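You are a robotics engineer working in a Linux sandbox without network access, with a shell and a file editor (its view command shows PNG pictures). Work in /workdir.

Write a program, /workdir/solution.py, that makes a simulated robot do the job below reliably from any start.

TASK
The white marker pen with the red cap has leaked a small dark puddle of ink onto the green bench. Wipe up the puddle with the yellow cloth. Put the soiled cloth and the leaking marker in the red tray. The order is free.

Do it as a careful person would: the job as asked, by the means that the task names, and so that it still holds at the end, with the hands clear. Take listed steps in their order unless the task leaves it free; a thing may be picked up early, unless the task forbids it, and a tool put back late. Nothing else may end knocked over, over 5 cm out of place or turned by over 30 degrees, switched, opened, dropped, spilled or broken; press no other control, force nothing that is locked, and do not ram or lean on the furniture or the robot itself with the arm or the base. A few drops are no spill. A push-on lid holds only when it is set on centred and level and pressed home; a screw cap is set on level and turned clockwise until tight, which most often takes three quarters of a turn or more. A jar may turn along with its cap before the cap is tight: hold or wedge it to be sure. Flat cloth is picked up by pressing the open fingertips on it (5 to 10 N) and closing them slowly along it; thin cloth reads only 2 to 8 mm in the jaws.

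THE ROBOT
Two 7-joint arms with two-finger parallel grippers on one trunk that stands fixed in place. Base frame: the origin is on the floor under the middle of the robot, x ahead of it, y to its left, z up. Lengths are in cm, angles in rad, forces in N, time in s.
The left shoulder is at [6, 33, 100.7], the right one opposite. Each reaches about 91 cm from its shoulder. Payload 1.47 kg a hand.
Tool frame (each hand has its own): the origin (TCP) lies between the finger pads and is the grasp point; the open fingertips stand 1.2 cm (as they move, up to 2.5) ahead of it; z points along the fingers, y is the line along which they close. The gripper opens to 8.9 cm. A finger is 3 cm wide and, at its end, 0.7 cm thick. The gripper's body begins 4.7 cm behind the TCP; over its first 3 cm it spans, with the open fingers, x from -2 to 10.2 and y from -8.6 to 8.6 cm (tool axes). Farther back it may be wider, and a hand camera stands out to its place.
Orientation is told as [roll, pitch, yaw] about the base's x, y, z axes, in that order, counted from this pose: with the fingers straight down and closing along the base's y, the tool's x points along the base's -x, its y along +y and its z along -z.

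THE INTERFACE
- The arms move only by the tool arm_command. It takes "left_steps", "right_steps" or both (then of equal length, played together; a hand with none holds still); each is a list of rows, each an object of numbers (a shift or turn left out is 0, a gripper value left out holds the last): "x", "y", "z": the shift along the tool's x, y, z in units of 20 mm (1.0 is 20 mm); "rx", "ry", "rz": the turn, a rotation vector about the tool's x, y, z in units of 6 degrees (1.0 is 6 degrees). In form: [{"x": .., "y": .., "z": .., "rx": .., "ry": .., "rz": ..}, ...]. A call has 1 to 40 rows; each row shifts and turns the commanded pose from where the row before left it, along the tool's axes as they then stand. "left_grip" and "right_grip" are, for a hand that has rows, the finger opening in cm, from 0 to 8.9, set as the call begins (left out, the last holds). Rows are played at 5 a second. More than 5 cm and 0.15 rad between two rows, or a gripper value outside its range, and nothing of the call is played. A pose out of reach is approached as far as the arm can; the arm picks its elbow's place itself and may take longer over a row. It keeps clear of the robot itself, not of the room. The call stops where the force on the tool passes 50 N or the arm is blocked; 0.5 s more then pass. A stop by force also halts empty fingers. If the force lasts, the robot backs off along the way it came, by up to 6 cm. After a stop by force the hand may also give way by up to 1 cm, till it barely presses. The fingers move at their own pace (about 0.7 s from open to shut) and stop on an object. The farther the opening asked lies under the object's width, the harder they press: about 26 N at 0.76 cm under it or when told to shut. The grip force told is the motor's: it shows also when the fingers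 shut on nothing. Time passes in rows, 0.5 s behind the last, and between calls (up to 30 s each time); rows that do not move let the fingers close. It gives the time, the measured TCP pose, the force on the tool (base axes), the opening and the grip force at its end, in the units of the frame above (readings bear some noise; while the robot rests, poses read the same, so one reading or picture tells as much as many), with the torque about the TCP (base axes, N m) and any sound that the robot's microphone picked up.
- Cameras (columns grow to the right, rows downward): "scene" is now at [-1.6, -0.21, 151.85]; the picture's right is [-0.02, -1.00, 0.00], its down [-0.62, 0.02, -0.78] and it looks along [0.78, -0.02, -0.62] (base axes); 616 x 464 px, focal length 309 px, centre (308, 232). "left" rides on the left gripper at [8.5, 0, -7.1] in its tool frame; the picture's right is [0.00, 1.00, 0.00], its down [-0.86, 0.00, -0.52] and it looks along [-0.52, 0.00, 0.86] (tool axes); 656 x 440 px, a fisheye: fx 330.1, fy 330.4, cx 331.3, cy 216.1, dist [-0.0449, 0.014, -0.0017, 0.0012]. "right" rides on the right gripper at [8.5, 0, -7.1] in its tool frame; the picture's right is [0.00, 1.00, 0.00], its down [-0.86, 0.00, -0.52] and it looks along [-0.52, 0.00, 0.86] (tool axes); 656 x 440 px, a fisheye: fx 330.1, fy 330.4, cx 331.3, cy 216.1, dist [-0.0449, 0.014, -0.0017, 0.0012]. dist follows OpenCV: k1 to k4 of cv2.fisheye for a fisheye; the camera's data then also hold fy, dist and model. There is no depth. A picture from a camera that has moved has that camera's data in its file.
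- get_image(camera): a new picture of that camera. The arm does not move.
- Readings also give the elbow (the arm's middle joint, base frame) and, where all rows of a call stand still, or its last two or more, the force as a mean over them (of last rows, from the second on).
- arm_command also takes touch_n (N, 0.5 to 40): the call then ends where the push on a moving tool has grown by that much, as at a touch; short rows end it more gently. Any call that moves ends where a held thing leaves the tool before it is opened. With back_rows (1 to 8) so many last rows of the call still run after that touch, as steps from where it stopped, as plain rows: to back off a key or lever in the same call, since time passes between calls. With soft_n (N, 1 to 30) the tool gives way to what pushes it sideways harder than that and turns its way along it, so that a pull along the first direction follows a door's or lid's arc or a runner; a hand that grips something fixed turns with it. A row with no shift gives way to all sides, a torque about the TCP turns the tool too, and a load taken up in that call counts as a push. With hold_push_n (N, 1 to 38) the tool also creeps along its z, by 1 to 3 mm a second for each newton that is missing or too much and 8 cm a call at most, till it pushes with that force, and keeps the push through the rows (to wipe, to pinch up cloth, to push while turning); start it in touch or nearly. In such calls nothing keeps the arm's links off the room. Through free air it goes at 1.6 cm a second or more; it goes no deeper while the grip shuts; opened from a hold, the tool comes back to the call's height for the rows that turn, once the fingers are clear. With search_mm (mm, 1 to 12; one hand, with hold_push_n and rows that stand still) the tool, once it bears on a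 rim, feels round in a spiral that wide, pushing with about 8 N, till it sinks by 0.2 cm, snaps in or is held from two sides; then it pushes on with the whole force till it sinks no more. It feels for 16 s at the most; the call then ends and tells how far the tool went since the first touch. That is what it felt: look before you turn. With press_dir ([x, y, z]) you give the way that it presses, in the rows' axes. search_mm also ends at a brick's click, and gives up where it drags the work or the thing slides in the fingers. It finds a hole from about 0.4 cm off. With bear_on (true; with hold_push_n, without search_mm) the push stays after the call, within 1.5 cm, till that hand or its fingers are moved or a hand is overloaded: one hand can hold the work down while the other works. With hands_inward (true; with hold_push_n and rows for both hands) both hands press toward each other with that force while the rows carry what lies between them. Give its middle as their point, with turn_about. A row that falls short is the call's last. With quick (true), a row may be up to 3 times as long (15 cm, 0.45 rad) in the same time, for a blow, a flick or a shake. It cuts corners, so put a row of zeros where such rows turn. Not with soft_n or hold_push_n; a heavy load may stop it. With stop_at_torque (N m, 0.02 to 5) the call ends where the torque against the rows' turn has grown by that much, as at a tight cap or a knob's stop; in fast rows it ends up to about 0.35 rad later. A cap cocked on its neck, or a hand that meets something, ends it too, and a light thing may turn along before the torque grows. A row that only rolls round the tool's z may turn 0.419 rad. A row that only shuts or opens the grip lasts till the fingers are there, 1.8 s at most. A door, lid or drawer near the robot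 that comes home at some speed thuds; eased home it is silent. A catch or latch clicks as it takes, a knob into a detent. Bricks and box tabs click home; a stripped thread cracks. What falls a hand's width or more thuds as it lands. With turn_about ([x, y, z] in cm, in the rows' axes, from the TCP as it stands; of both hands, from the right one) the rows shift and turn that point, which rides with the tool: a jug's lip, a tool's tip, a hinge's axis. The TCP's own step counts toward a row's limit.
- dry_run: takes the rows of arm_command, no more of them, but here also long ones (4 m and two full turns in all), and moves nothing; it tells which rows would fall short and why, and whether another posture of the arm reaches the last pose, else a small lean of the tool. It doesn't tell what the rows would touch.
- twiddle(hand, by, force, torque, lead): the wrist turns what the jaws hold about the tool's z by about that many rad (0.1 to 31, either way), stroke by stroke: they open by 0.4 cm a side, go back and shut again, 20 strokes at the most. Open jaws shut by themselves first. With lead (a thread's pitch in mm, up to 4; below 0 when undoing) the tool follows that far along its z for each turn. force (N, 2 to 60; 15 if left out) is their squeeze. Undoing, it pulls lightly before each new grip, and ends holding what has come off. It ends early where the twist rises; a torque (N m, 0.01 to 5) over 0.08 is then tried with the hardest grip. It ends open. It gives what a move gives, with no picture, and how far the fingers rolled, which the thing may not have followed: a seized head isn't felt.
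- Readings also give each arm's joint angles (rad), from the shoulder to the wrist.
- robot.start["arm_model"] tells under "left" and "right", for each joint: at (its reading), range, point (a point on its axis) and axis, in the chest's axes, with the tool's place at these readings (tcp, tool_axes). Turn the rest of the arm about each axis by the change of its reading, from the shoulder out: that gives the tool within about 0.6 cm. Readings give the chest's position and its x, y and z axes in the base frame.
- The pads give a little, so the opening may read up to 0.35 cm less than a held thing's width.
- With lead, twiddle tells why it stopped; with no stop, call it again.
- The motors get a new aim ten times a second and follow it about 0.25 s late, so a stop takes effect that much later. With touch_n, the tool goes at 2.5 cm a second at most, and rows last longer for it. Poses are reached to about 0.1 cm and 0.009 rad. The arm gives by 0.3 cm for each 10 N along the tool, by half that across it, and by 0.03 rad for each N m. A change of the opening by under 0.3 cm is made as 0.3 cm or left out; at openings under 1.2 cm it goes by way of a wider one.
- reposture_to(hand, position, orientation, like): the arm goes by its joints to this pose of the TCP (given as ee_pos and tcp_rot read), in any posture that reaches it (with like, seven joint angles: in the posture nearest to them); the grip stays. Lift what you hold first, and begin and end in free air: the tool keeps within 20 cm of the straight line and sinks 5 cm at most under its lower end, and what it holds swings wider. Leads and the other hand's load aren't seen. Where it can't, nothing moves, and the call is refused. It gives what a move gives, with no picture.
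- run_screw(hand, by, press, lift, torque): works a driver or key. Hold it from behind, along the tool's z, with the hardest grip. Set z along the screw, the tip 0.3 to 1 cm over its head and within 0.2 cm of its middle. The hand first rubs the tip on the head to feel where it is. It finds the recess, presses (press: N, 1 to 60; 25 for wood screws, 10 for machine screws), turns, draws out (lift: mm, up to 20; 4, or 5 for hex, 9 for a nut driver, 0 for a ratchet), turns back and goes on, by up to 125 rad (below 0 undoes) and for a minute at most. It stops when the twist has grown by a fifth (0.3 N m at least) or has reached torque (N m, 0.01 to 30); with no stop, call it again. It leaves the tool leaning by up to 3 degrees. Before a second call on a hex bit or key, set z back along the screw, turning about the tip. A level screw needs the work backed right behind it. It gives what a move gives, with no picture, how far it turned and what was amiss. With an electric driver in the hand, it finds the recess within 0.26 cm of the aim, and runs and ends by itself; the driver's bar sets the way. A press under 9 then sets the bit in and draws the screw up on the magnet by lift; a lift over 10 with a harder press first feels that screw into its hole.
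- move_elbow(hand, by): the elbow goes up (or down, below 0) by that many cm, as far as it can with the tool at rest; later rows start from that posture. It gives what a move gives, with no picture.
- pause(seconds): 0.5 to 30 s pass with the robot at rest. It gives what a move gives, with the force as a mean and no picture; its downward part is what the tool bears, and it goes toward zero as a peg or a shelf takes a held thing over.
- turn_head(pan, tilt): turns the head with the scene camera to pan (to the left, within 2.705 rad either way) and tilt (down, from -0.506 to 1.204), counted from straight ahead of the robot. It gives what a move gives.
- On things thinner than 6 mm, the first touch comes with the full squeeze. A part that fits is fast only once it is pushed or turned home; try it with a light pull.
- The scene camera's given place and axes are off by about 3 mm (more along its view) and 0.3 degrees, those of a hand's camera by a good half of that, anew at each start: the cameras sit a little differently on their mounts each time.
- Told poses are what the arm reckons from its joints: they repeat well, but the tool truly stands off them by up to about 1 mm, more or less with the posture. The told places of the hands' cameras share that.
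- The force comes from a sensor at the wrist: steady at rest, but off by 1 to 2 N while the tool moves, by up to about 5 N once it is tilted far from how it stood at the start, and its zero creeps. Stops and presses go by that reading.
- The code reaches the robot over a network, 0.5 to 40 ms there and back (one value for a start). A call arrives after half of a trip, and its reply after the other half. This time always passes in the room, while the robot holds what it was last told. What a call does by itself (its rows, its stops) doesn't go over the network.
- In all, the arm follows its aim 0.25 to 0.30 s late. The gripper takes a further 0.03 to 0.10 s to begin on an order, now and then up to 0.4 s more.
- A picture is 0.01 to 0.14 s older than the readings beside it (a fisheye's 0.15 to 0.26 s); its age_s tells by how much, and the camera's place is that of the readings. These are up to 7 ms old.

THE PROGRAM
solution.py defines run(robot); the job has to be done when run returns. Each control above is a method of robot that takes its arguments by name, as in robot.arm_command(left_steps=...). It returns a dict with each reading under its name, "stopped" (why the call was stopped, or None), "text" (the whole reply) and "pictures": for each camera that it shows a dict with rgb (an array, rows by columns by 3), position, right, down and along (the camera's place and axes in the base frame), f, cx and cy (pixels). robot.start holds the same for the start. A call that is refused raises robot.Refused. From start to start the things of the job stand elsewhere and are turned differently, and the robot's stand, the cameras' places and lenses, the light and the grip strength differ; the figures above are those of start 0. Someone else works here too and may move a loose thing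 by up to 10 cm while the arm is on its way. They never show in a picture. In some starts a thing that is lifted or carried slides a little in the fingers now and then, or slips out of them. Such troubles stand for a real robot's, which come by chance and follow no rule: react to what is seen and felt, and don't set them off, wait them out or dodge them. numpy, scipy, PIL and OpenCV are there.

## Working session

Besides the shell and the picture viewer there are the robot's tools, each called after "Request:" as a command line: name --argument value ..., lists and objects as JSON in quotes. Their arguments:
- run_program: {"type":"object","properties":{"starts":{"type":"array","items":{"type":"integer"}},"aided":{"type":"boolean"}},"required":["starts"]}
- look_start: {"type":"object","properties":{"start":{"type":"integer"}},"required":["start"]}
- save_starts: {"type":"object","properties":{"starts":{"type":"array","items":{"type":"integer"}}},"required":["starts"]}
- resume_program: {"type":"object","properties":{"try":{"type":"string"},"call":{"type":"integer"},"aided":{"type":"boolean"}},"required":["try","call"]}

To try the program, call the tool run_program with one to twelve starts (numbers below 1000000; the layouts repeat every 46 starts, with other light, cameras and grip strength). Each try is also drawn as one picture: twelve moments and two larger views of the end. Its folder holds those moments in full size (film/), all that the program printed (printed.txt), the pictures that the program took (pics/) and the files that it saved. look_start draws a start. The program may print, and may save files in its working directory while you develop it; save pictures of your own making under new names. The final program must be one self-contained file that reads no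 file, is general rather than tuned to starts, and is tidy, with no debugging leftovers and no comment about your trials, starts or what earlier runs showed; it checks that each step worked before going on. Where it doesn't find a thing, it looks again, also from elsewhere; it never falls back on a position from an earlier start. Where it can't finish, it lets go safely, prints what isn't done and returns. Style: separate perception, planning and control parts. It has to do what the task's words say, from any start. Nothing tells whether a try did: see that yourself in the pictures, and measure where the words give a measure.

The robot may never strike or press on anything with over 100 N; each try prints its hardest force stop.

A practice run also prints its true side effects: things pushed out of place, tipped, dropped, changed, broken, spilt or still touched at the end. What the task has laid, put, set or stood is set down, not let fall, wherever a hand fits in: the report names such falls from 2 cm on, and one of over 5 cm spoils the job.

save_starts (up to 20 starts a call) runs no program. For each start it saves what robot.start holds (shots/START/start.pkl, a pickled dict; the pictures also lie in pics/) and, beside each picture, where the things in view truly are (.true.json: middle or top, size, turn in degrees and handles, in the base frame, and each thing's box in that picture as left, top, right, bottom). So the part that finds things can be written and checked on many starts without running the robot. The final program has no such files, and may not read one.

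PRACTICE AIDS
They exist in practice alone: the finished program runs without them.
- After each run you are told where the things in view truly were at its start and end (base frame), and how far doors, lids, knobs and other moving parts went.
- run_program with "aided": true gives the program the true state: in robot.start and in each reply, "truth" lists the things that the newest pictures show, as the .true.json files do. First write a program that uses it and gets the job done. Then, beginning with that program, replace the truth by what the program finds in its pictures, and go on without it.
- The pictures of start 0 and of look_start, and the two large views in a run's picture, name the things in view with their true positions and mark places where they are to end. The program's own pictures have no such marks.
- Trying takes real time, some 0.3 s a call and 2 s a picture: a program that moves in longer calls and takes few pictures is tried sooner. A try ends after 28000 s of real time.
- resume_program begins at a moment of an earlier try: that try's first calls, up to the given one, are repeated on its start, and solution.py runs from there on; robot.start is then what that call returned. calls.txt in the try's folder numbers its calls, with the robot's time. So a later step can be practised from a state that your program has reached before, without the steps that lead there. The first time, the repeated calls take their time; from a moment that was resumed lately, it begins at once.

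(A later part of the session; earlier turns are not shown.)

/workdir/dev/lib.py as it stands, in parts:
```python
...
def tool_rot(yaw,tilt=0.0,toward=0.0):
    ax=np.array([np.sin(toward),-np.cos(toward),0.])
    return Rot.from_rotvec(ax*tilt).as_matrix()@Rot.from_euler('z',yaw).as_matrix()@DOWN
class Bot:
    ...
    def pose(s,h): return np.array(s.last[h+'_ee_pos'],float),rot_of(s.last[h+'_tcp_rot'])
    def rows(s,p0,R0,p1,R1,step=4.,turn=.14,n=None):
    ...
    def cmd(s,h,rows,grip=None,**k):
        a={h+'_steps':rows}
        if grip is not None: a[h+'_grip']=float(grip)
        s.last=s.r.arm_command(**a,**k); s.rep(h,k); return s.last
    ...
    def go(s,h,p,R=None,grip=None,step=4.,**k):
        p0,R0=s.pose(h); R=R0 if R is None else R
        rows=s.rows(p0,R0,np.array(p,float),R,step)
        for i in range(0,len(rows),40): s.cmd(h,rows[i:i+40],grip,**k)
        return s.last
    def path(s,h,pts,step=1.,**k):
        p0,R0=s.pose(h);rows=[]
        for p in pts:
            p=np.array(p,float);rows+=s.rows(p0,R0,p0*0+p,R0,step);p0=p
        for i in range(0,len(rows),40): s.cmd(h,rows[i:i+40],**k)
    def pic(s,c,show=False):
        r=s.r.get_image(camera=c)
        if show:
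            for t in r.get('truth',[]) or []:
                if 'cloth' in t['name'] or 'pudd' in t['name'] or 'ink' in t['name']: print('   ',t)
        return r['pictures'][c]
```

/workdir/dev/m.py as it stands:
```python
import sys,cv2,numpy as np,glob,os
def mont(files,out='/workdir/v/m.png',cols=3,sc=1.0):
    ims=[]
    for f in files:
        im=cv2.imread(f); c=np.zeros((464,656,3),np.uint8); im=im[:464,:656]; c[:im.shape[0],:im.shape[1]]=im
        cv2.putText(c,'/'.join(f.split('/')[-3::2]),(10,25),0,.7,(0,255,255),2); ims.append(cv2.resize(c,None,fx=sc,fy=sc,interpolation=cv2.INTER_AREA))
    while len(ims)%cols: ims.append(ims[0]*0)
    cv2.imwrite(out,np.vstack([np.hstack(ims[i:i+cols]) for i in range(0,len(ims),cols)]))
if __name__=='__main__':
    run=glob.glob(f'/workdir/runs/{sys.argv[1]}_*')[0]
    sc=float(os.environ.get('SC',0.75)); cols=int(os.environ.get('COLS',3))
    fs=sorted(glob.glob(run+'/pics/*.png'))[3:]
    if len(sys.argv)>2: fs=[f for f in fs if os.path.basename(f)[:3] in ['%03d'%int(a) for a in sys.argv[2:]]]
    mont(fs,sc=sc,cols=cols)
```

View /workdir/v/m.png

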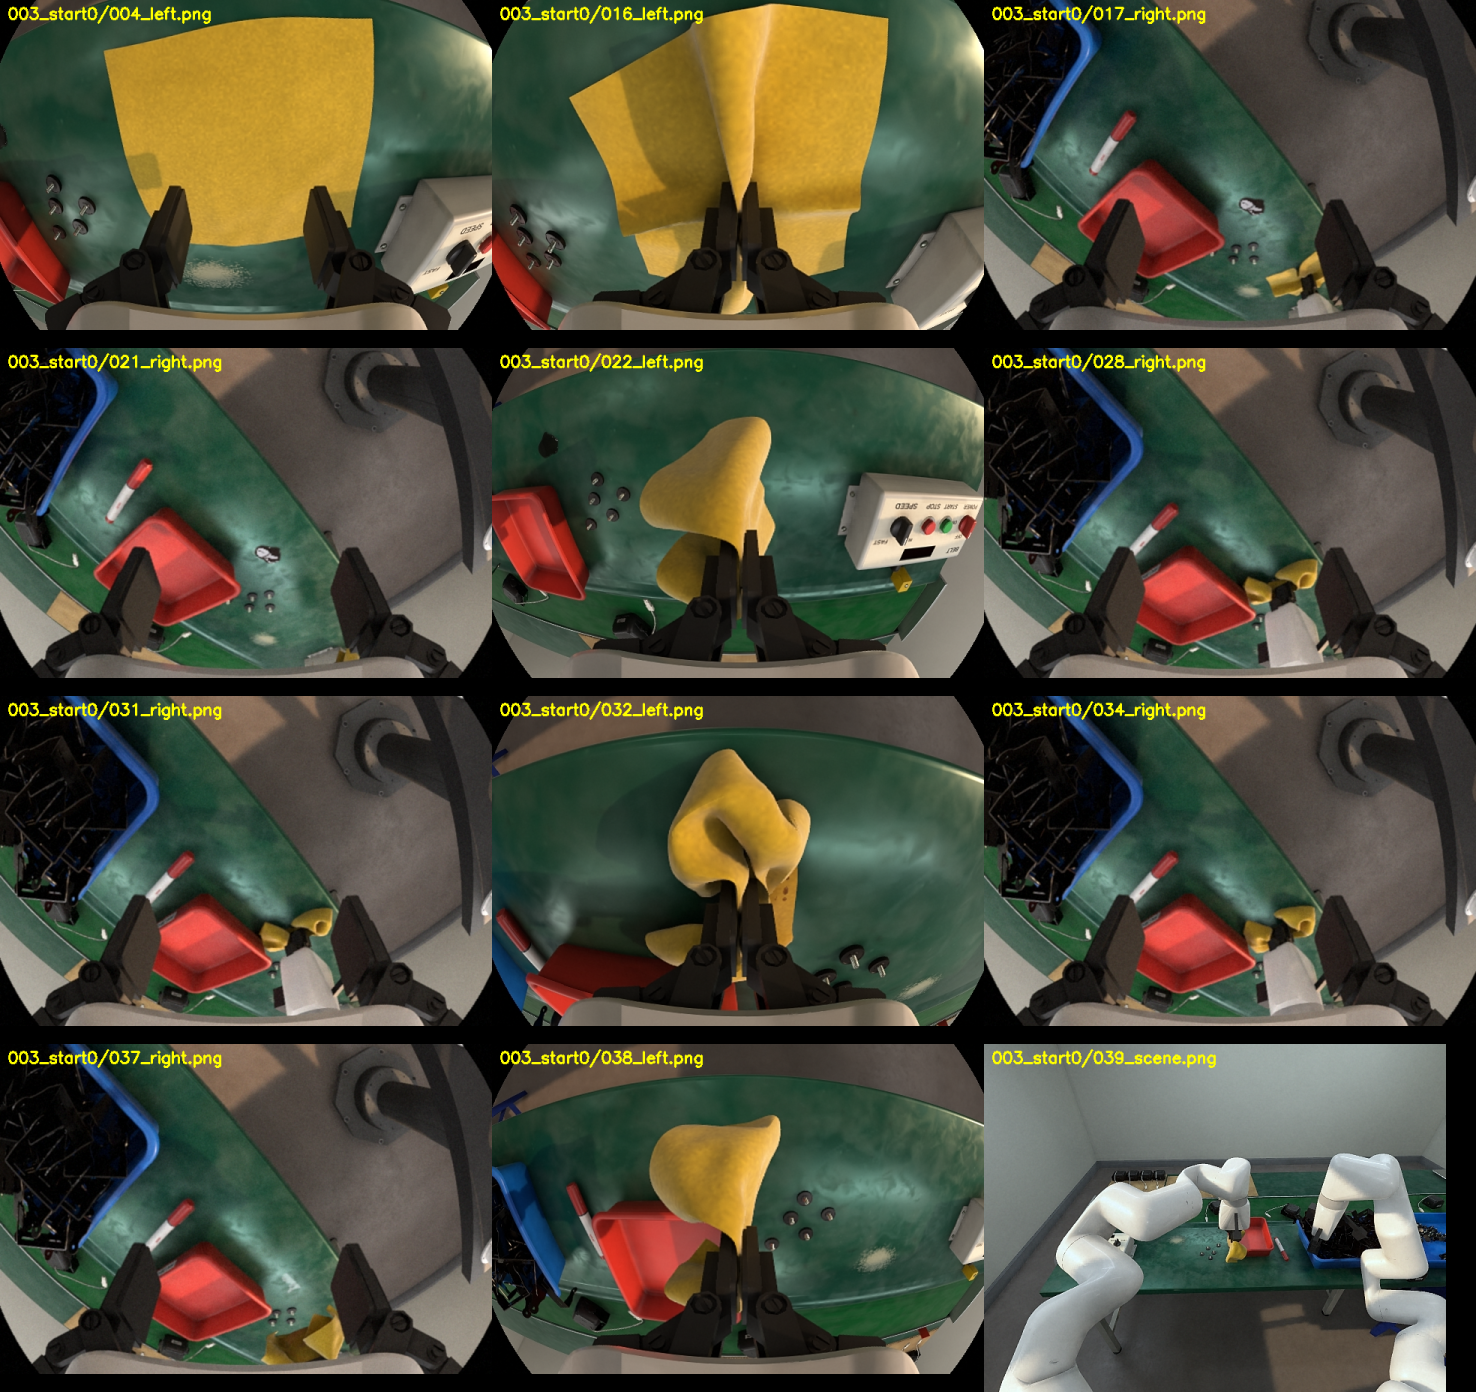

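```bash
cd /workdir; python3 -c "
import cv2,numpy as np
a=cv2.imread('runs/003_start0/pics/021_right.png')[220:360,290:450];b=cv2.imread('runs/003_start0/pics/037_right.png')[250:390,320:480]
c=cv2.imread('runs/003_start0/pics/032_left.png')[200:340,300:460]
cv2.imwrite('v/z.png',cv2.resize(np.hstack([a,b,c]),None,fx=3.5,fy=3.5,interpolation=cv2.INTER_CUBIC))"
```

```text
(no output)
```

View /workdir/v/z.png

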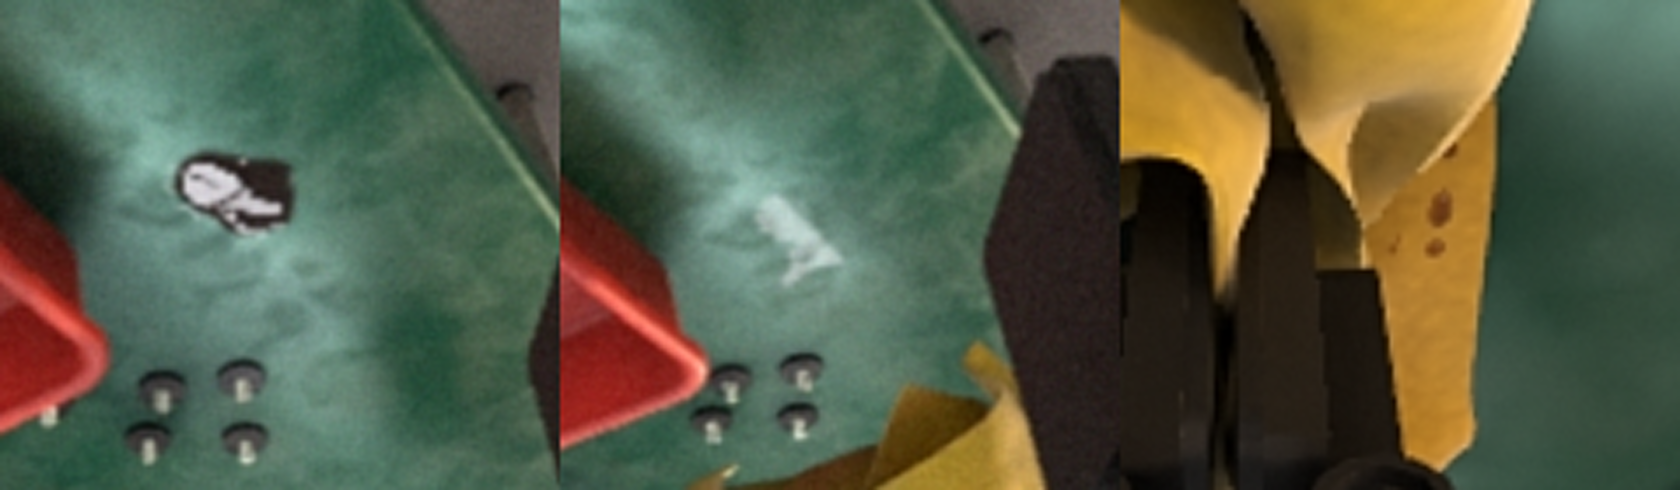

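```bash
cd /workdir; cat > dev/e2.py <<'E'
def run(robot):
    b=Bot(robot)
    T={t['name']:t for t in robot.start['truth']}
    c=np.array(T['cleaning cloth']['centre']);c[2]=76
    pud=c+[-3.3,-27.8,0]; tray=np.array(T['reject tray']['centre']);tray[2]=76
    S=np.array([6,-33,0.])
    h='right'
    robot.turn_head(pan=0.0,tilt=0.85)
    b.go('left',[30,45,105],tool_rot(0.6))
    phi=np.arctan2(*(c-S)[1::-1])
    u=np.array([np.cos(phi),np.sin(phi),0])
    g=c-2*u
    b.go(h,[50,-10,105],tool_rot(-1.2))
    R=tool_rot(phi-np.pi,np.radians(32),phi)
    p0,R0=b.pose(h)
    print(robot.dry_run(right_steps=b.rows(p0,R0,g+[0,0,12],R)+b.rows(g+[0,0,12],R,g+[0,0,2],R))['text'][-900:])
    b.go(h,g+[0,0,12],R,grip=6)
    b.pic(h);b.pic('scene')
    b.go(h,g+[0,0,4.5],R)
    b.go(h,g+[0,0,0.5],R,touch_n=3,step=1)
    pd=list(map(float,R.T@[0,0,-1]))
    b.cmd(h,[{}]*4,hold_push_n=7,press_dir=pd)
    for q in (5,4,3,2,1,0):
        b.cmd(h,[{}]*2,grip=q,hold_push_n=7,press_dir=pd)
    b.pic(h)
    b.go(h,g+[0,0,20],R,step=2)
    b.pic(h);b.pic('scene')
    R=tool_rot(-np.pi/2)
    a=pud+[0,-13,0]
    b.go(h,a+[0,0,20],R,step=3)
    b.pic(h);b.pic('scene')
    b.go('left',[45,10,100],tool_rot(-0.5))
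    b.pic('left')
    b.go(h,a+[0,0,4.5],R,step=2)
    b.go(h,a+[0,0,1],R,step=.5,touch_n=4)
    b.cmd(h,[{}]*4,hold_push_n=6)
    b.pic(h);b.pic('left')
    p=b.pose(h)[0]
    b.path(h,[p+[0,6,0]],step=1,hold_push_n=6)
    b.pic(h);b.pic('left')
    p=b.pose(h)[0]
    b.path(h,[p+[0,9,0],p+[0,-6,0]],step=1,hold_push_n=6)
    b.pic(h);b.pic('left')
    b.go(h,a+[0,0,20],R,step=2)
    b.pic(h);b.pic('left')
    b.go('left',[30,35,105],tool_rot(0.3))
    phi=np.arctan2(*(tray-S)[1::-1])
    R=tool_rot(-np.pi,np.radians(25),phi)
    b.go(h,(a+tray)/2+[0,0,22],tool_rot(-2.4,.2,phi),step=2)
    b.go(h,tray+[0,0,22],R,step=2)
    b.pic(h);b.pic('scene')
    b.go(h,tray+[0,0,5],R,step=1.5)
    b.pic(h)
    b.cmd(h,[{}]*3,grip=5)
    b.pic(h)
    b.go(h,tray+[-5,0,22],R,step=2)
    b.pic(h);b.pic('scene')
E
cat dev/lib.py dev/e2.py > solution.py
```

```text
(no output)
```

Request:
run_program --starts '[2]' --aided true

```text
start 2: the program ran to its end; ended at 60 s after 51 calls; force stops 0; side effects: none; picture: runs/004_start2/film.png
truly, at the start (base frame, cm): cleaning cloth middle [66.8, 24.8, 76.1], its own corners [[56.7, 32.8, 76.1], [58.7, 15.2, 76.1], [76.3, 17.0, 76.1], [74.4, 34.6, 76.1]], 100% lying open; reject tray middle [80.0, -12.0, 78.7], turned 0.0 degrees; marker pen middle [71.4, -29.4, 76.9], turned 16.0 degrees
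truly, at the end (base frame, cm): 
 stop None {'hold_push_n': 7, 'press_dir': [-0.5299192642332049, -1.4934308356662456e-17, 0.8480480961564261]} []
17.5 right [65.45, 23.6, 79.0] [-0.002, 0.569, -2.384] F [0.0, -0.3, 7.4] gap 1.92 1.5 stop None {'hold_push_n': 7, 'press_dir': [-0.5299192642332049, -1.4934308356662456e-17, 0.8480480961564261]} []
18.6 right [65.37, 23.73, 78.99] [0.003, 0.572, -2.381] F [-0.5, 1.0, 6.6] gap 0.96 1.9 stop None {'hold_push_n': 7, 'press_dir': [-0.5299192642332049, -1.4934308356662456e-17, 0.8480480961564261]} []
24.3 right [65.43, 23.59, 78.94] [0.005, 0.567, -2.381] F [0.5, -0.3, 6.9] gap 0.22 9.8 stop None {'hold_push_n': 7, 'press_dir': [-0.5299192642332049, -1.4934308356662456e-17, 0.8480480961564261]} []
26.7 right [65.3, 23.29, 95.24] [-0.003, 0.558, -2.386] F [0.2, 0.7, -0.3] gap 0.22 9.9 stop None {} []
30.1 right [63.68, -15.92, 96.06] [-0.002, 0.004, -1.565] F [-0.1, 0.0, 0.0] gap 0.22 9.7 stop None {} []
32.6 left [45.04, 9.93, 100.03] [0.002, 0.0, -0.499] F [0.2, 0.4, 0.0] gap 8.88 0.1 stop None {} []
34.8 right [63.54, -16.04, 80.57] [-0.004, 0.0, -1.569] F [-0.1, 0.2, 0.6] gap 0.22 9.7 stop None {} []
36.4 right [63.54, -15.94, 79.56] [-0.002, 0.002, -1.568] F [-0.1, 0.6, 1.2] gap 0.22 10.2 stop stopped in row 5 (right hand): the force on the tool changed by as much as was asked; the commanded pose now lies on the row's line, as far along as the tool got {'touch_n': 4} []
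37.7 right [63.57, -15.83, 79.37] [0.0, 0.002, -1.568] F [0.2, 1.4, 4.3] gap 0.22 9.7 stop None {'hold_push_n': 6} []
39.5 right [63.62, -10.21, 79.0] [0.003, -0.005, -1.573] F [-0.3, -2.0, 4.1] gap 0.22 9.6 stop None {'hold_push_n': 6} []
44.8 right [63.54, -15.5, 78.75] [0.005, 0.005, -1.565] F [0.2, 4.1, 5.5] gap 0.22 9.8 stop None {'hold_push_n': 6} []
47.2 right [63.45, -16.4, 95.58] [-0.004, -0.002, -1.574] F [-0.1, -0.1, -0.6] gap 0.22 9.8 stop None {} []
49.4 left [29.97, 35.0, 105.01] [-0.004, -0.002, 0.3] F [-0.2, 0.2, -0.1] gap 8.88 0.0 stop None {} []
51.3 right [71.82, -13.96, 97.95] [0.089, 0.173, -2.398] F [0.1, 0.3, -0.4] gap 0.22 9.7 stop None {} []
53.0 right [79.99, -11.98, 98.13] [-0.126, 0.424, 3.114] F [-0.1, 0.6, -0.5] gap 0.22 9.2 stop None {} []
56.0 right [80.01, -12.15, 81.03] [-0.126, 0.421, 3.114] F [0.5, 1.2, 0.1] gap 0.22 9.8 stop None {} []
57.8 right [79.99, -12.11, 80.96] [-0.126, 0.417, 3.116] F [0.5, 0.5, -0.2] gap 4.96 0.1 stop None {} []
60.1 right [74.92, -12.02, 98.0] [-0.126, 0.417, 3.114] F [0.1, 0.5, -0.5] gap 4.96 0.1 stop None {} []
```

```bash
cd /workdir; head -22 runs/004_start2/printed.txt | cut -c1-200; SC=0.6 COLS=4 python3 dev/m.py 004
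```

```text
3.5 left [29.9, 45.02, 105.01] [-0.003, -0.002, 0.598] F [0.1, -0.3, 0.0] gap 8.88 0.0 stop None {} []
5.8 right [50.02, -9.96, 105.05] [-0.005, -0.002, -1.204] F [0.0, -0.1, 0.3] gap 8.88 0.0 stop None {} []
every row is in reach
8.5 right [65.3, 23.51, 88.19] [0.0, 0.557, -2.375] F [0.5, 0.1, 0.8] gap 5.99 0.1 stop None {} []
9.7 right [65.35, 23.55, 80.37] [-0.003, 0.565, -2.384] F [0.3, 0.3, 0.0] gap 5.99 0.0 stop None {} []
11.3 right [65.37, 23.45, 78.66] [-0.001, 0.565, -2.384] F [0.3, 0.7, 0.6] gap 5.99 0.1 stop stopped in row 3 (right hand): the force on the tool changed by as much as was asked; the commanded pose no
12.6 right [65.36, 23.47, 78.62] [0.0, 0.57, -2.382] F [-1.2, -1.7, 6.5] gap 6.03 1.7 stop None {'hold_push_n': 7, 'press_dir': [-0.5299192642332049, -1.4934308356662456e-17, 0.8480480961564261]} []
13.8 right [65.32, 23.61, 78.76] [0.0, 0.569, -2.382] F [-3.3, -2.0, 8.3] gap 5.14 2.6 stop None {'hold_push_n': 7, 'press_dir': [-0.5299192642332049, -1.4934308356662456e-17, 0.8480480961564261]} []
14.9 right [65.43, 23.58, 78.91] [0.002, 0.574, -2.384] F [-0.9, -1.1, 7.7] gap 3.96 2.8 stop None {'hold_push_n': 7, 'press_dir': [-0.5299192642332049, -1.4934308356662456e-17, 0.8480480961564261]} [
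16.0 right [65.41, 23.67, 78.98] [0.002, 0.572, -2.382] F [0.2, 0.6, 7.4] gap 3.07 3.0 stop None {'hold_push_n': 7, 'press_dir': [-0.5299192642332049, -1.4934308356662456e-17, 0.8480480961564261]} []
17.5 right [65.45, 23.6, 79.0] [-0.002, 0.569, -2.384] F [0.0, -0.3, 7.4] gap 1.92 1.5 stop None {'hold_push_n': 7, 'press_dir': [-0.5299192642332049, -1.4934308356662456e-17, 0.8480480961564261]} []
18.6 right [65.37, 23.73, 78.99] [0.003, 0.572, -2.381] F [-0.5, 1.0, 6.6] gap 0.96 1.9 stop None {'hold_push_n': 7, 'press_dir': [-0.5299192642332049, -1.4934308356662456e-17, 0.8480480961564261]} []
24.3 right [65.43, 23.59, 78.94] [0.005, 0.567, -2.381] F [0.5, -0.3, 6.9] gap 0.22 9.8 stop None {'hold_push_n': 7, 'press_dir': [-0.5299192642332049, -1.4934308356662456e-17, 0.8480480961564261]} []
26.7 right [65.3, 23.29, 95.24] [-0.003, 0.558, -2.386] F [0.2, 0.7, -0.3] gap 0.22 9.9 stop None {} []
30.1 right [63.68, -15.92, 96.06] [-0.002, 0.004, -1.565] F [-0.1, 0.0, 0.0] gap 0.22 9.7 stop None {} []
32.6 left [45.04, 9.93, 100.03] [0.002, 0.0, -0.499] F [0.2, 0.4, 0.0] gap 8.88 0.1 stop None {} []
34.8 right [63.54, -16.04, 80.57] [-0.004, 0.0, -1.569] F [-0.1, 0.2, 0.6] gap 0.22 9.7 stop None {} []
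36.4 right [63.54, -15.94, 79.56] [-0.002, 0.002, -1.568] F [-0.1, 0.6, 1.2] gap 0.22 10.2 stop stopped in row 5 (right hand): the force on the tool changed by as much as was asked; the commanded pose
37.7 right [63.57, -15.83, 79.37] [0.0, 0.002, -1.568] F [0.2, 1.4, 4.3] gap 0.22 9.7 stop None {'hold_push_n': 6} []
39.5 right [63.62, -10.21, 79.0] [0.003, -0.005, -1.573] F [-0.3, -2.0, 4.1] gap 0.22 9.6 stop None {'hold_push_n': 6} []
44.8 right [63.54, -15.5, 78.75] [0.005, 0.005, -1.565] F [0.2, 4.1, 5.5] gap 0.22 9.8 stop None {'hold_push_n': 6} []
47.2 right [63.45, -16.4, 95.58] [-0.004, -0.002, -1.574] F [-0.1, -0.1, -0.6] gap 0.22 9.8 stop None {} []
```

View /workdir/v/m.png

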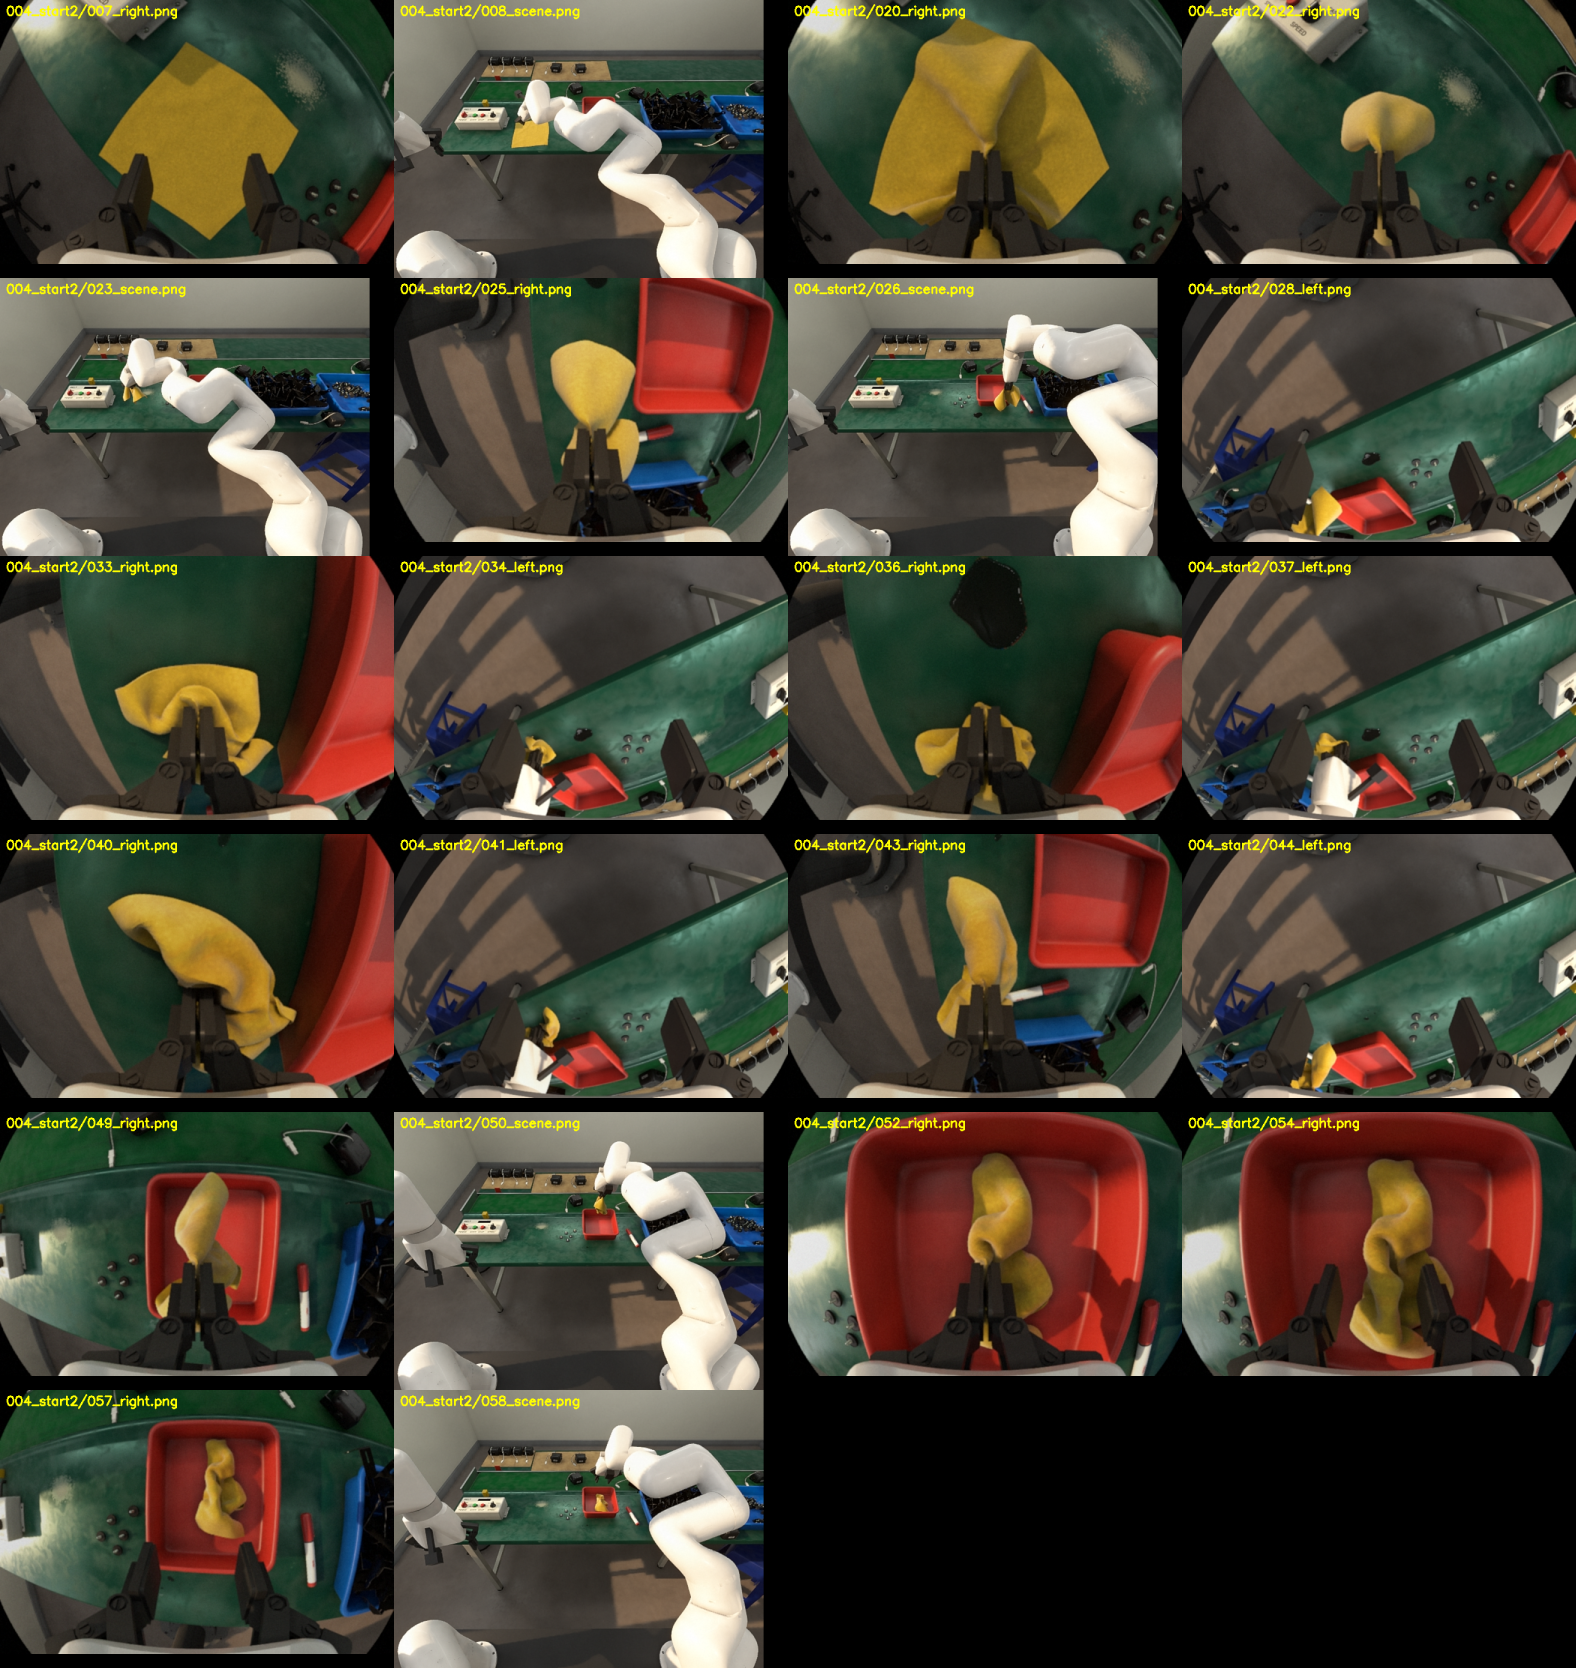

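```bash
cd /workdir; cat > dev/geo.py <<'E'
import pickle,sys,numpy as np,cv2,json
def load(f):
    p={k:(np.array(v) if isinstance(v,list) else v) for k,v in json.load(open(f[:-4]+'.json')).items()}
    p['rgb']=cv2.imread(f)[:,:,::-1].copy(); return p
E
sed -n '2,16p' /tmp/geo.py >> dev/geo.py; cat dev/geo.py | tail -5; python3 -c "
import sys; sys.path.insert(0,'dev')
from geo import *
r='runs/004_start2/pics/'
cv2.imwrite('v/z.png',np.hstack([ortho(load(r+f+'.png'),53,75,-13,7,res=0.05) for f in ('037_left','041_left','044_left','057_right')]))"
```

```text
    X,Y=np.meshgrid(xs,ys,indexing='ij')
    u,v=project(p,np.dstack([X,Y,np.full_like(X,z)]))
    im=cv2.remap(p['rgb'],u.astype('f'),v.astype('f'),cv2.INTER_CUBIC)[:,:,::-1].copy()
    for x in range(int(np.ceil(x0/10))*10,int(x1),10):
        for y in range(int(np.ceil(y0/10))*10,int(y1),10):Traceback (most recent call last):
  File "<string>", line 3, in <module>
    from geo import *
  File "/workdir/dev/geo.py", line 19
    for y in range(int(np.ceil(y0/10))*10,int(y1),10):
                                                      ^
IndentationError: expected an indented block after 'for' statement on line 19
```

```bash
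cd /workdir; sed -n '17,18p' /tmp/geo.py >> dev/geo.py; python3 -c "
import sys; sys.path.insert(0,'dev')
from geo import *
r='runs/004_start2/pics/'
cv2.imwrite('v/z.png',np.hstack([ortho(load(r+f+'.png'),53,75,-13,7,res=0.05) for f in ('037_left','041_left','044_left','057_right')]))"
```

```text
(no output)
```

View /workdir/v/z.png

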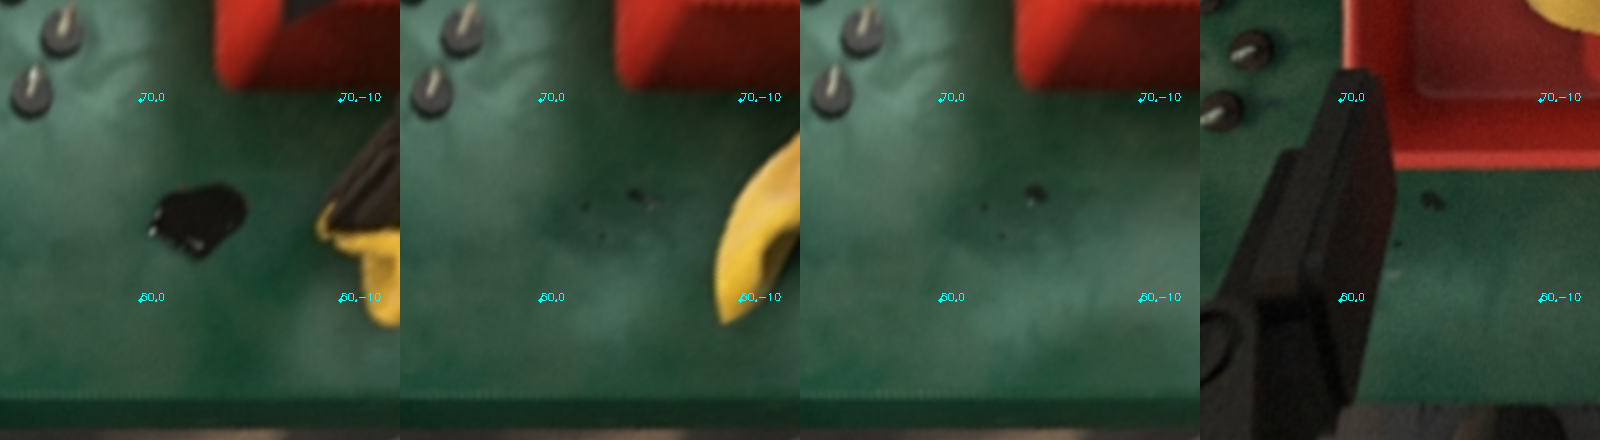

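```bash
cd /workdir; cat > dev/e3.py <<'E'
def run(robot):
    b=Bot(robot)
    b.go('right',[45,-18,100],tool_rot(-np.pi/2-0.0),grip=4.0)
    Rl=tool_rot(-np.pi/2+0.9,np.radians(45),-np.pi/2+0.9)
    b.go('left',[36,22,106],tool_rot(-0.6,0.5,-1.2))
    b.go('left',[42,8,104],tool_rot(-1.2,np.radians(55),-np.pi/2))
    b.pic('left');b.pic('right')
    b.cmd('right',[{}]*3,grip=0)
    b.pic('left');b.pic('right')
    b.go('right',[45,-18,100],tool_rot(0),grip=4.0)
    b.pic('left')
    b.go('left',[30,45,105],tool_rot(0.6))
    b.go('right',[64,-35,100],tool_rot(-0.4),grip=8.9)
    b.pic('right')
    b.go('right',[64,-35,100],tool_rot(-np.pi/2),grip=8.9)
    b.pic('right')
    b.go('right',[64,-35,100],tool_rot(-np.pi),grip=8.9)
    b.pic('right')
    p0,R0=b.pose('right')
    r=robot.dry_run(right_steps=b.rows(p0,R0,p0+[30,0,0],R0));print(r)
    print(b.last.keys())
E
cat dev/lib.py dev/e3.py > solution.py
```

```text
(no output)
```

Request:
run_program --starts '[1]'

```text
start 1: the program ran to its end; ended at 25 s after 18 calls; force stops 0; side effects: none; picture: runs/005_start1/film.png
truly, at the start (base frame, cm): cleaning cloth middle [56.8, 19.8, 76.1], its own corners [[46.7, 27.8, 76.1], [48.7, 10.2, 76.1], [66.3, 12.0, 76.1], [64.4, 29.6, 76.1]], 100% lying open; reject tray middle [70.0, -17.0, 78.7], turned 0.0 degrees; marker pen middle [64.4, -34.5, 76.9], turned -173.0 degrees; lamp bracket middle [57.2, -45.6, 84.6], turned 112.0 degrees; lamp bracket middle [58.2, -48.1, 90.0], turned 85.0 degrees; lamp bracket middle [55.4, -49.9, 89.6], turned 83.0 degrees; lamp bracket middle [59.6, -45.7, 87.4], turned -99.0 degrees; lamp bracket middle [55.6, -46.2, 83.1], turned -26.0 degrees; lamp bracket middle [55.5, -48.9, 84.1],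 turned -45.0 degrees; lamp bracket middle [60.8, -46.9, 84.1], turned 6.0 degrees; lamp bracket middle [56.5, -53.4, 86.0], turned -24.0 degrees; lamp bracket middle [62.5, -44.6, 81.4], turned 176.0 degrees; lamp bracket middle [67.6, -43.4, 87.5], turned -123.0 degrees; lamp bracket middle [58.3, -46.5, 79.9], turned 26.0 degrees; lamp bracket middle [55.4, -53.8, 85.3], turned -117.0 degrees; lamp bracket middle [57.1, -48.1, 77.8], turned -88.0 degrees
truly, at the end (base frame, cm): cleaning cloth middle [56.8, 19.8, 76.1], its own corners [[46.7, 27.8, 76.1], [48.7, 10.2, 76.1], [66.3, 12.0, 76.1], [64.4, 29.6, 76.1]], 100% lying open; reject tray middle [70.0, -17.0, 78.7], turned 0.0 degrees; marker pen middle [64.4, -34.5, 76.9], turned -173.0 degrees; lamp bracket middle [68.9, -45.8, 88.7], turned -76.0 degrees; lamp bracket middle [59.6, -45.7, 87.4], turned -99.0 degrees; lamp bracket middle [67.6, -43.4, 87.5], turned -123.0 degrees; lamp bracket middle [58.2, -48.1, 90.0], turned 85.0 degrees; lamp bracket middle [57.2, -45.6, 84.6], turned 112.0 degrees; lamp bracket middle [60.8, -46.9, 84.1], turned 6.0 degrees; lamp bracket middle [67.8, -45.8, 84.3], turned -1.0 degrees; lamp bracket middle [68.8, -49.6, 86.5], turned -162.0 degrees; lamp bracket middle [66.2, -48.8, 86.2], turned -70.0 degrees; lamp bracket middle [69.7, -49.2, 84.7], turned 172.0 degrees; lamp bracket middle [62.5, -44.6, 81.4], turned 176.0 degrees; lamp bracket middle [64.3, -47.5, 84.7], turned -33.0 degrees; lamp bracket middle [55.4, -49.9, 89.6], turned 83.0 degrees
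3.0 right [45.03, -17.99, 100.0] [-0.003, -0.003, -1.574] F [-0.1, 0.0, 0.2] gap 4.0 0.0 stop None {} []
5.0 left [35.98, 21.97, 105.95] [-0.302, -0.407, -0.536] F [0.8, -0.4, 0.2] gap 8.89 0.1 stop None {} []
7.6 left [42.01, 8.07, 104.05] [-0.476, -0.864, -0.977] F [2.2, -0.6, -0.3] gap 8.89 0.1 stop None {} []
9.3 right [44.98, -17.94, 99.99] [-0.003, -0.002, -1.571] F [-0.2, -0.1, -0.1] gap 0.0 21.0 stop None {} []
12.3 right [44.99, -17.97, 100.0] [0.004, -0.007, 0.0] F [-0.1, 0.1, -0.4] gap 4.0 0.1 stop None {} []
16.8 left [29.99, 44.99, 104.78] [-0.004, 0.0, 0.597] F [0.2, 0.2, 0.0] gap 8.89 0.1 stop None {} []
19.0 right [64.13, -34.96, 99.94] [-0.003, 0.004, -0.394] F [-0.4, -0.1, 0.3] gap 8.89 0.0 stop None {} []
21.4 right [63.97, -34.97, 100.07] [-0.002, 0.002, -1.576] F [-0.2, 0.2, 0.3] gap 8.89 0.2 stop None {} []
24.5 right [63.97, -34.93, 99.96] [0.003, 0.003, -3.14] F [-0.4, -0.1, -0.2] gap 8.89 0.1 stop None {} []
{'stopped': None, 'text': 'right hand would fall short: row 3, 4, 5, 6, 7, 8 (row 3: the arm is stretched; short by 1.4 cm and 0.0 rad; no clear posture reaches the last pose from here)', 'right hand would fall short': 'row 3, 4, 5, 6, 7, 8 (row 3: the arm is stretched; short by 1.4 cm and 0.0 rad; no clear posture reaches the last pose from here)', 'pictures': {}}
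dict_keys(['stopped', 'text', 'time_s', 'left_ee_pos', 'left_tcp_rot', 'left_force', 'left_torque', 'left_finger_gap', 'left_finger_force', 'left_joint angles', 'left_elbow', 'right_ee_pos', 'right_tcp_rot', 'right_force', 'right_torque', 'right_finger_gap', 'right_finger_force', 'right_joint angles', 'right_elbow', "right joints allow a turn about the tool's z of", 'chest position', 'chest axes', 'head pan, tilt', 'pictures'])
```

```bash
cd /workdir; ls runs/005_start1/pics/*.png; python3 - <<'E'
import sys; sys.path.insert(0,'dev')
from geo import *
import glob
fs=sorted(glob.glob('runs/005_start1/pics/*.png'))[3:]
def side(p,y=-18):
    xs=np.arange(60,30,-0.06);zs=np.arange(130,95,-0.06)
    Z,X=np.meshgrid(zs,xs,indexing='ij')
    u,v=project(p,np.dstack([X,np.full_like(X,y),Z]))
    im=cv2.remap(p['rgb'],u.astype('f'),v.astype('f'),cv2.INTER_CUBIC)[:,:,::-1].copy()
    im=(255*(im/255.)**0.6).astype(np.uint8)
    for x in range(31,60,2):
        for z in range(96,130,2):
            cv2.circle(im,(int((60-x)/.06),int((130-z)/.06)),3 if (x==45 and z%10==0) else 1,(0,255,255),-1)
    return im
L=[f for f in fs if 'left' in f];Rr=[f for f in fs if 'right' in f][2:]
top=np.hstack([side(load(f)) for f in L])
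bot=np.hstack([ortho(load(f),40,90,-65,-15,z=86) for f in Rr])
w=min(top.shape[1],bot.shape[1])
cv2.imwrite('v/z.png',np.vstack([top[:,:w],bot[:,:w]]))
E
```

```text
runs/005_start1/pics/000_left.png
runs/005_start1/pics/000_right.png
runs/005_start1/pics/000_scene.png
runs/005_start1/pics/005_left.png
runs/005_start1/pics/006_right.png
runs/005_start1/pics/008_left.png
runs/005_start1/pics/009_right.png
runs/005_start1/pics/011_left.png
runs/005_start1/pics/015_right.png
runs/005_start1/pics/017_right.png
runs/005_start1/pics/020_right.png
```

View /workdir/v/z.png

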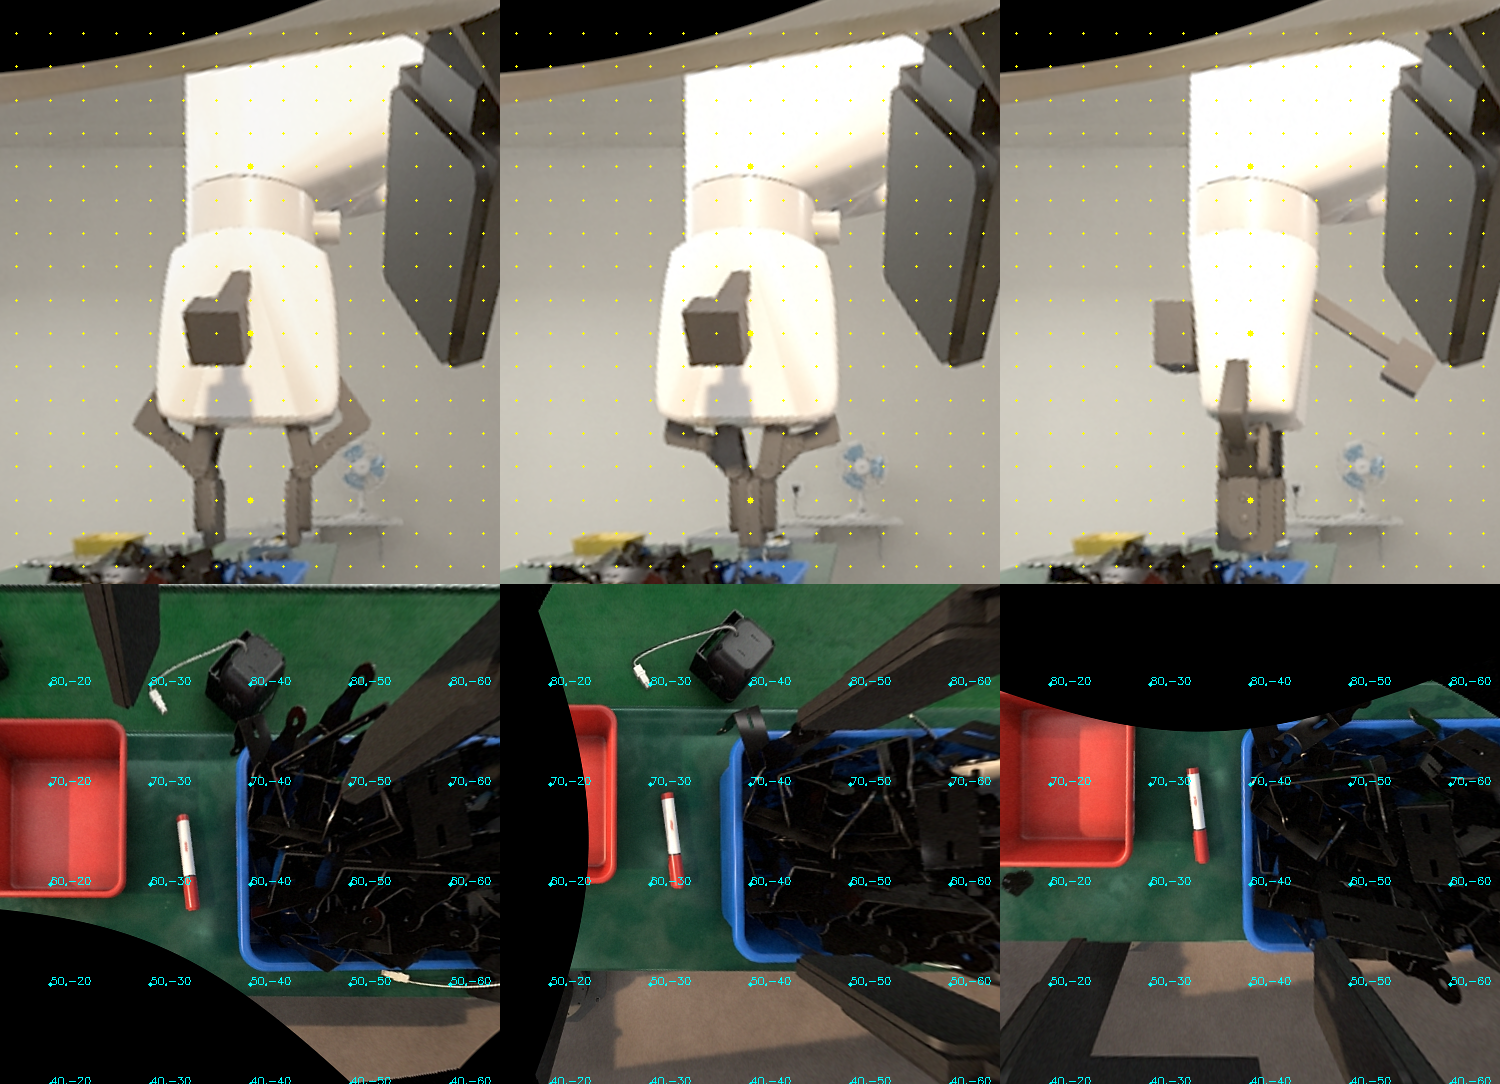

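```bash
cd /workdir; cat > dev/e4.py <<'E'
def run(robot):
    b=Bot(robot)
    b.go('left',[30,45,105],tool_rot(0.6))
    h='right'
    b.go(h,[62,-33,100],tool_rot(-np.pi/2),grip=3.2)
    R=tool_rot(-np.pi)
    b.go(h,[62,-39.6,100],R);b.pic(h)
    b.go(h,[62,-26.5,100],R);b.pic(h)
    for y in [-32.6,-33.1,-33.6,-34.4,-35.2,-31.0,-30.2,-29.4,-28.6]:
        b.go(h,[62,y,86 if y>-35 else 86],R)
        b.go(h,[62,y,77.5],R,step=.4,touch_n=2)
        print('PROBE',y,b.last[h+'_ee_pos'],b.last[h+'_force'],b.last[h+'_torque'])
        b.go(h,[62,y,86],R)
    b.go(h,[62,-30,100],R);b.pic(h)
E
cat dev/lib.py dev/e4.py > solution.py
```

```text
(no output)
```

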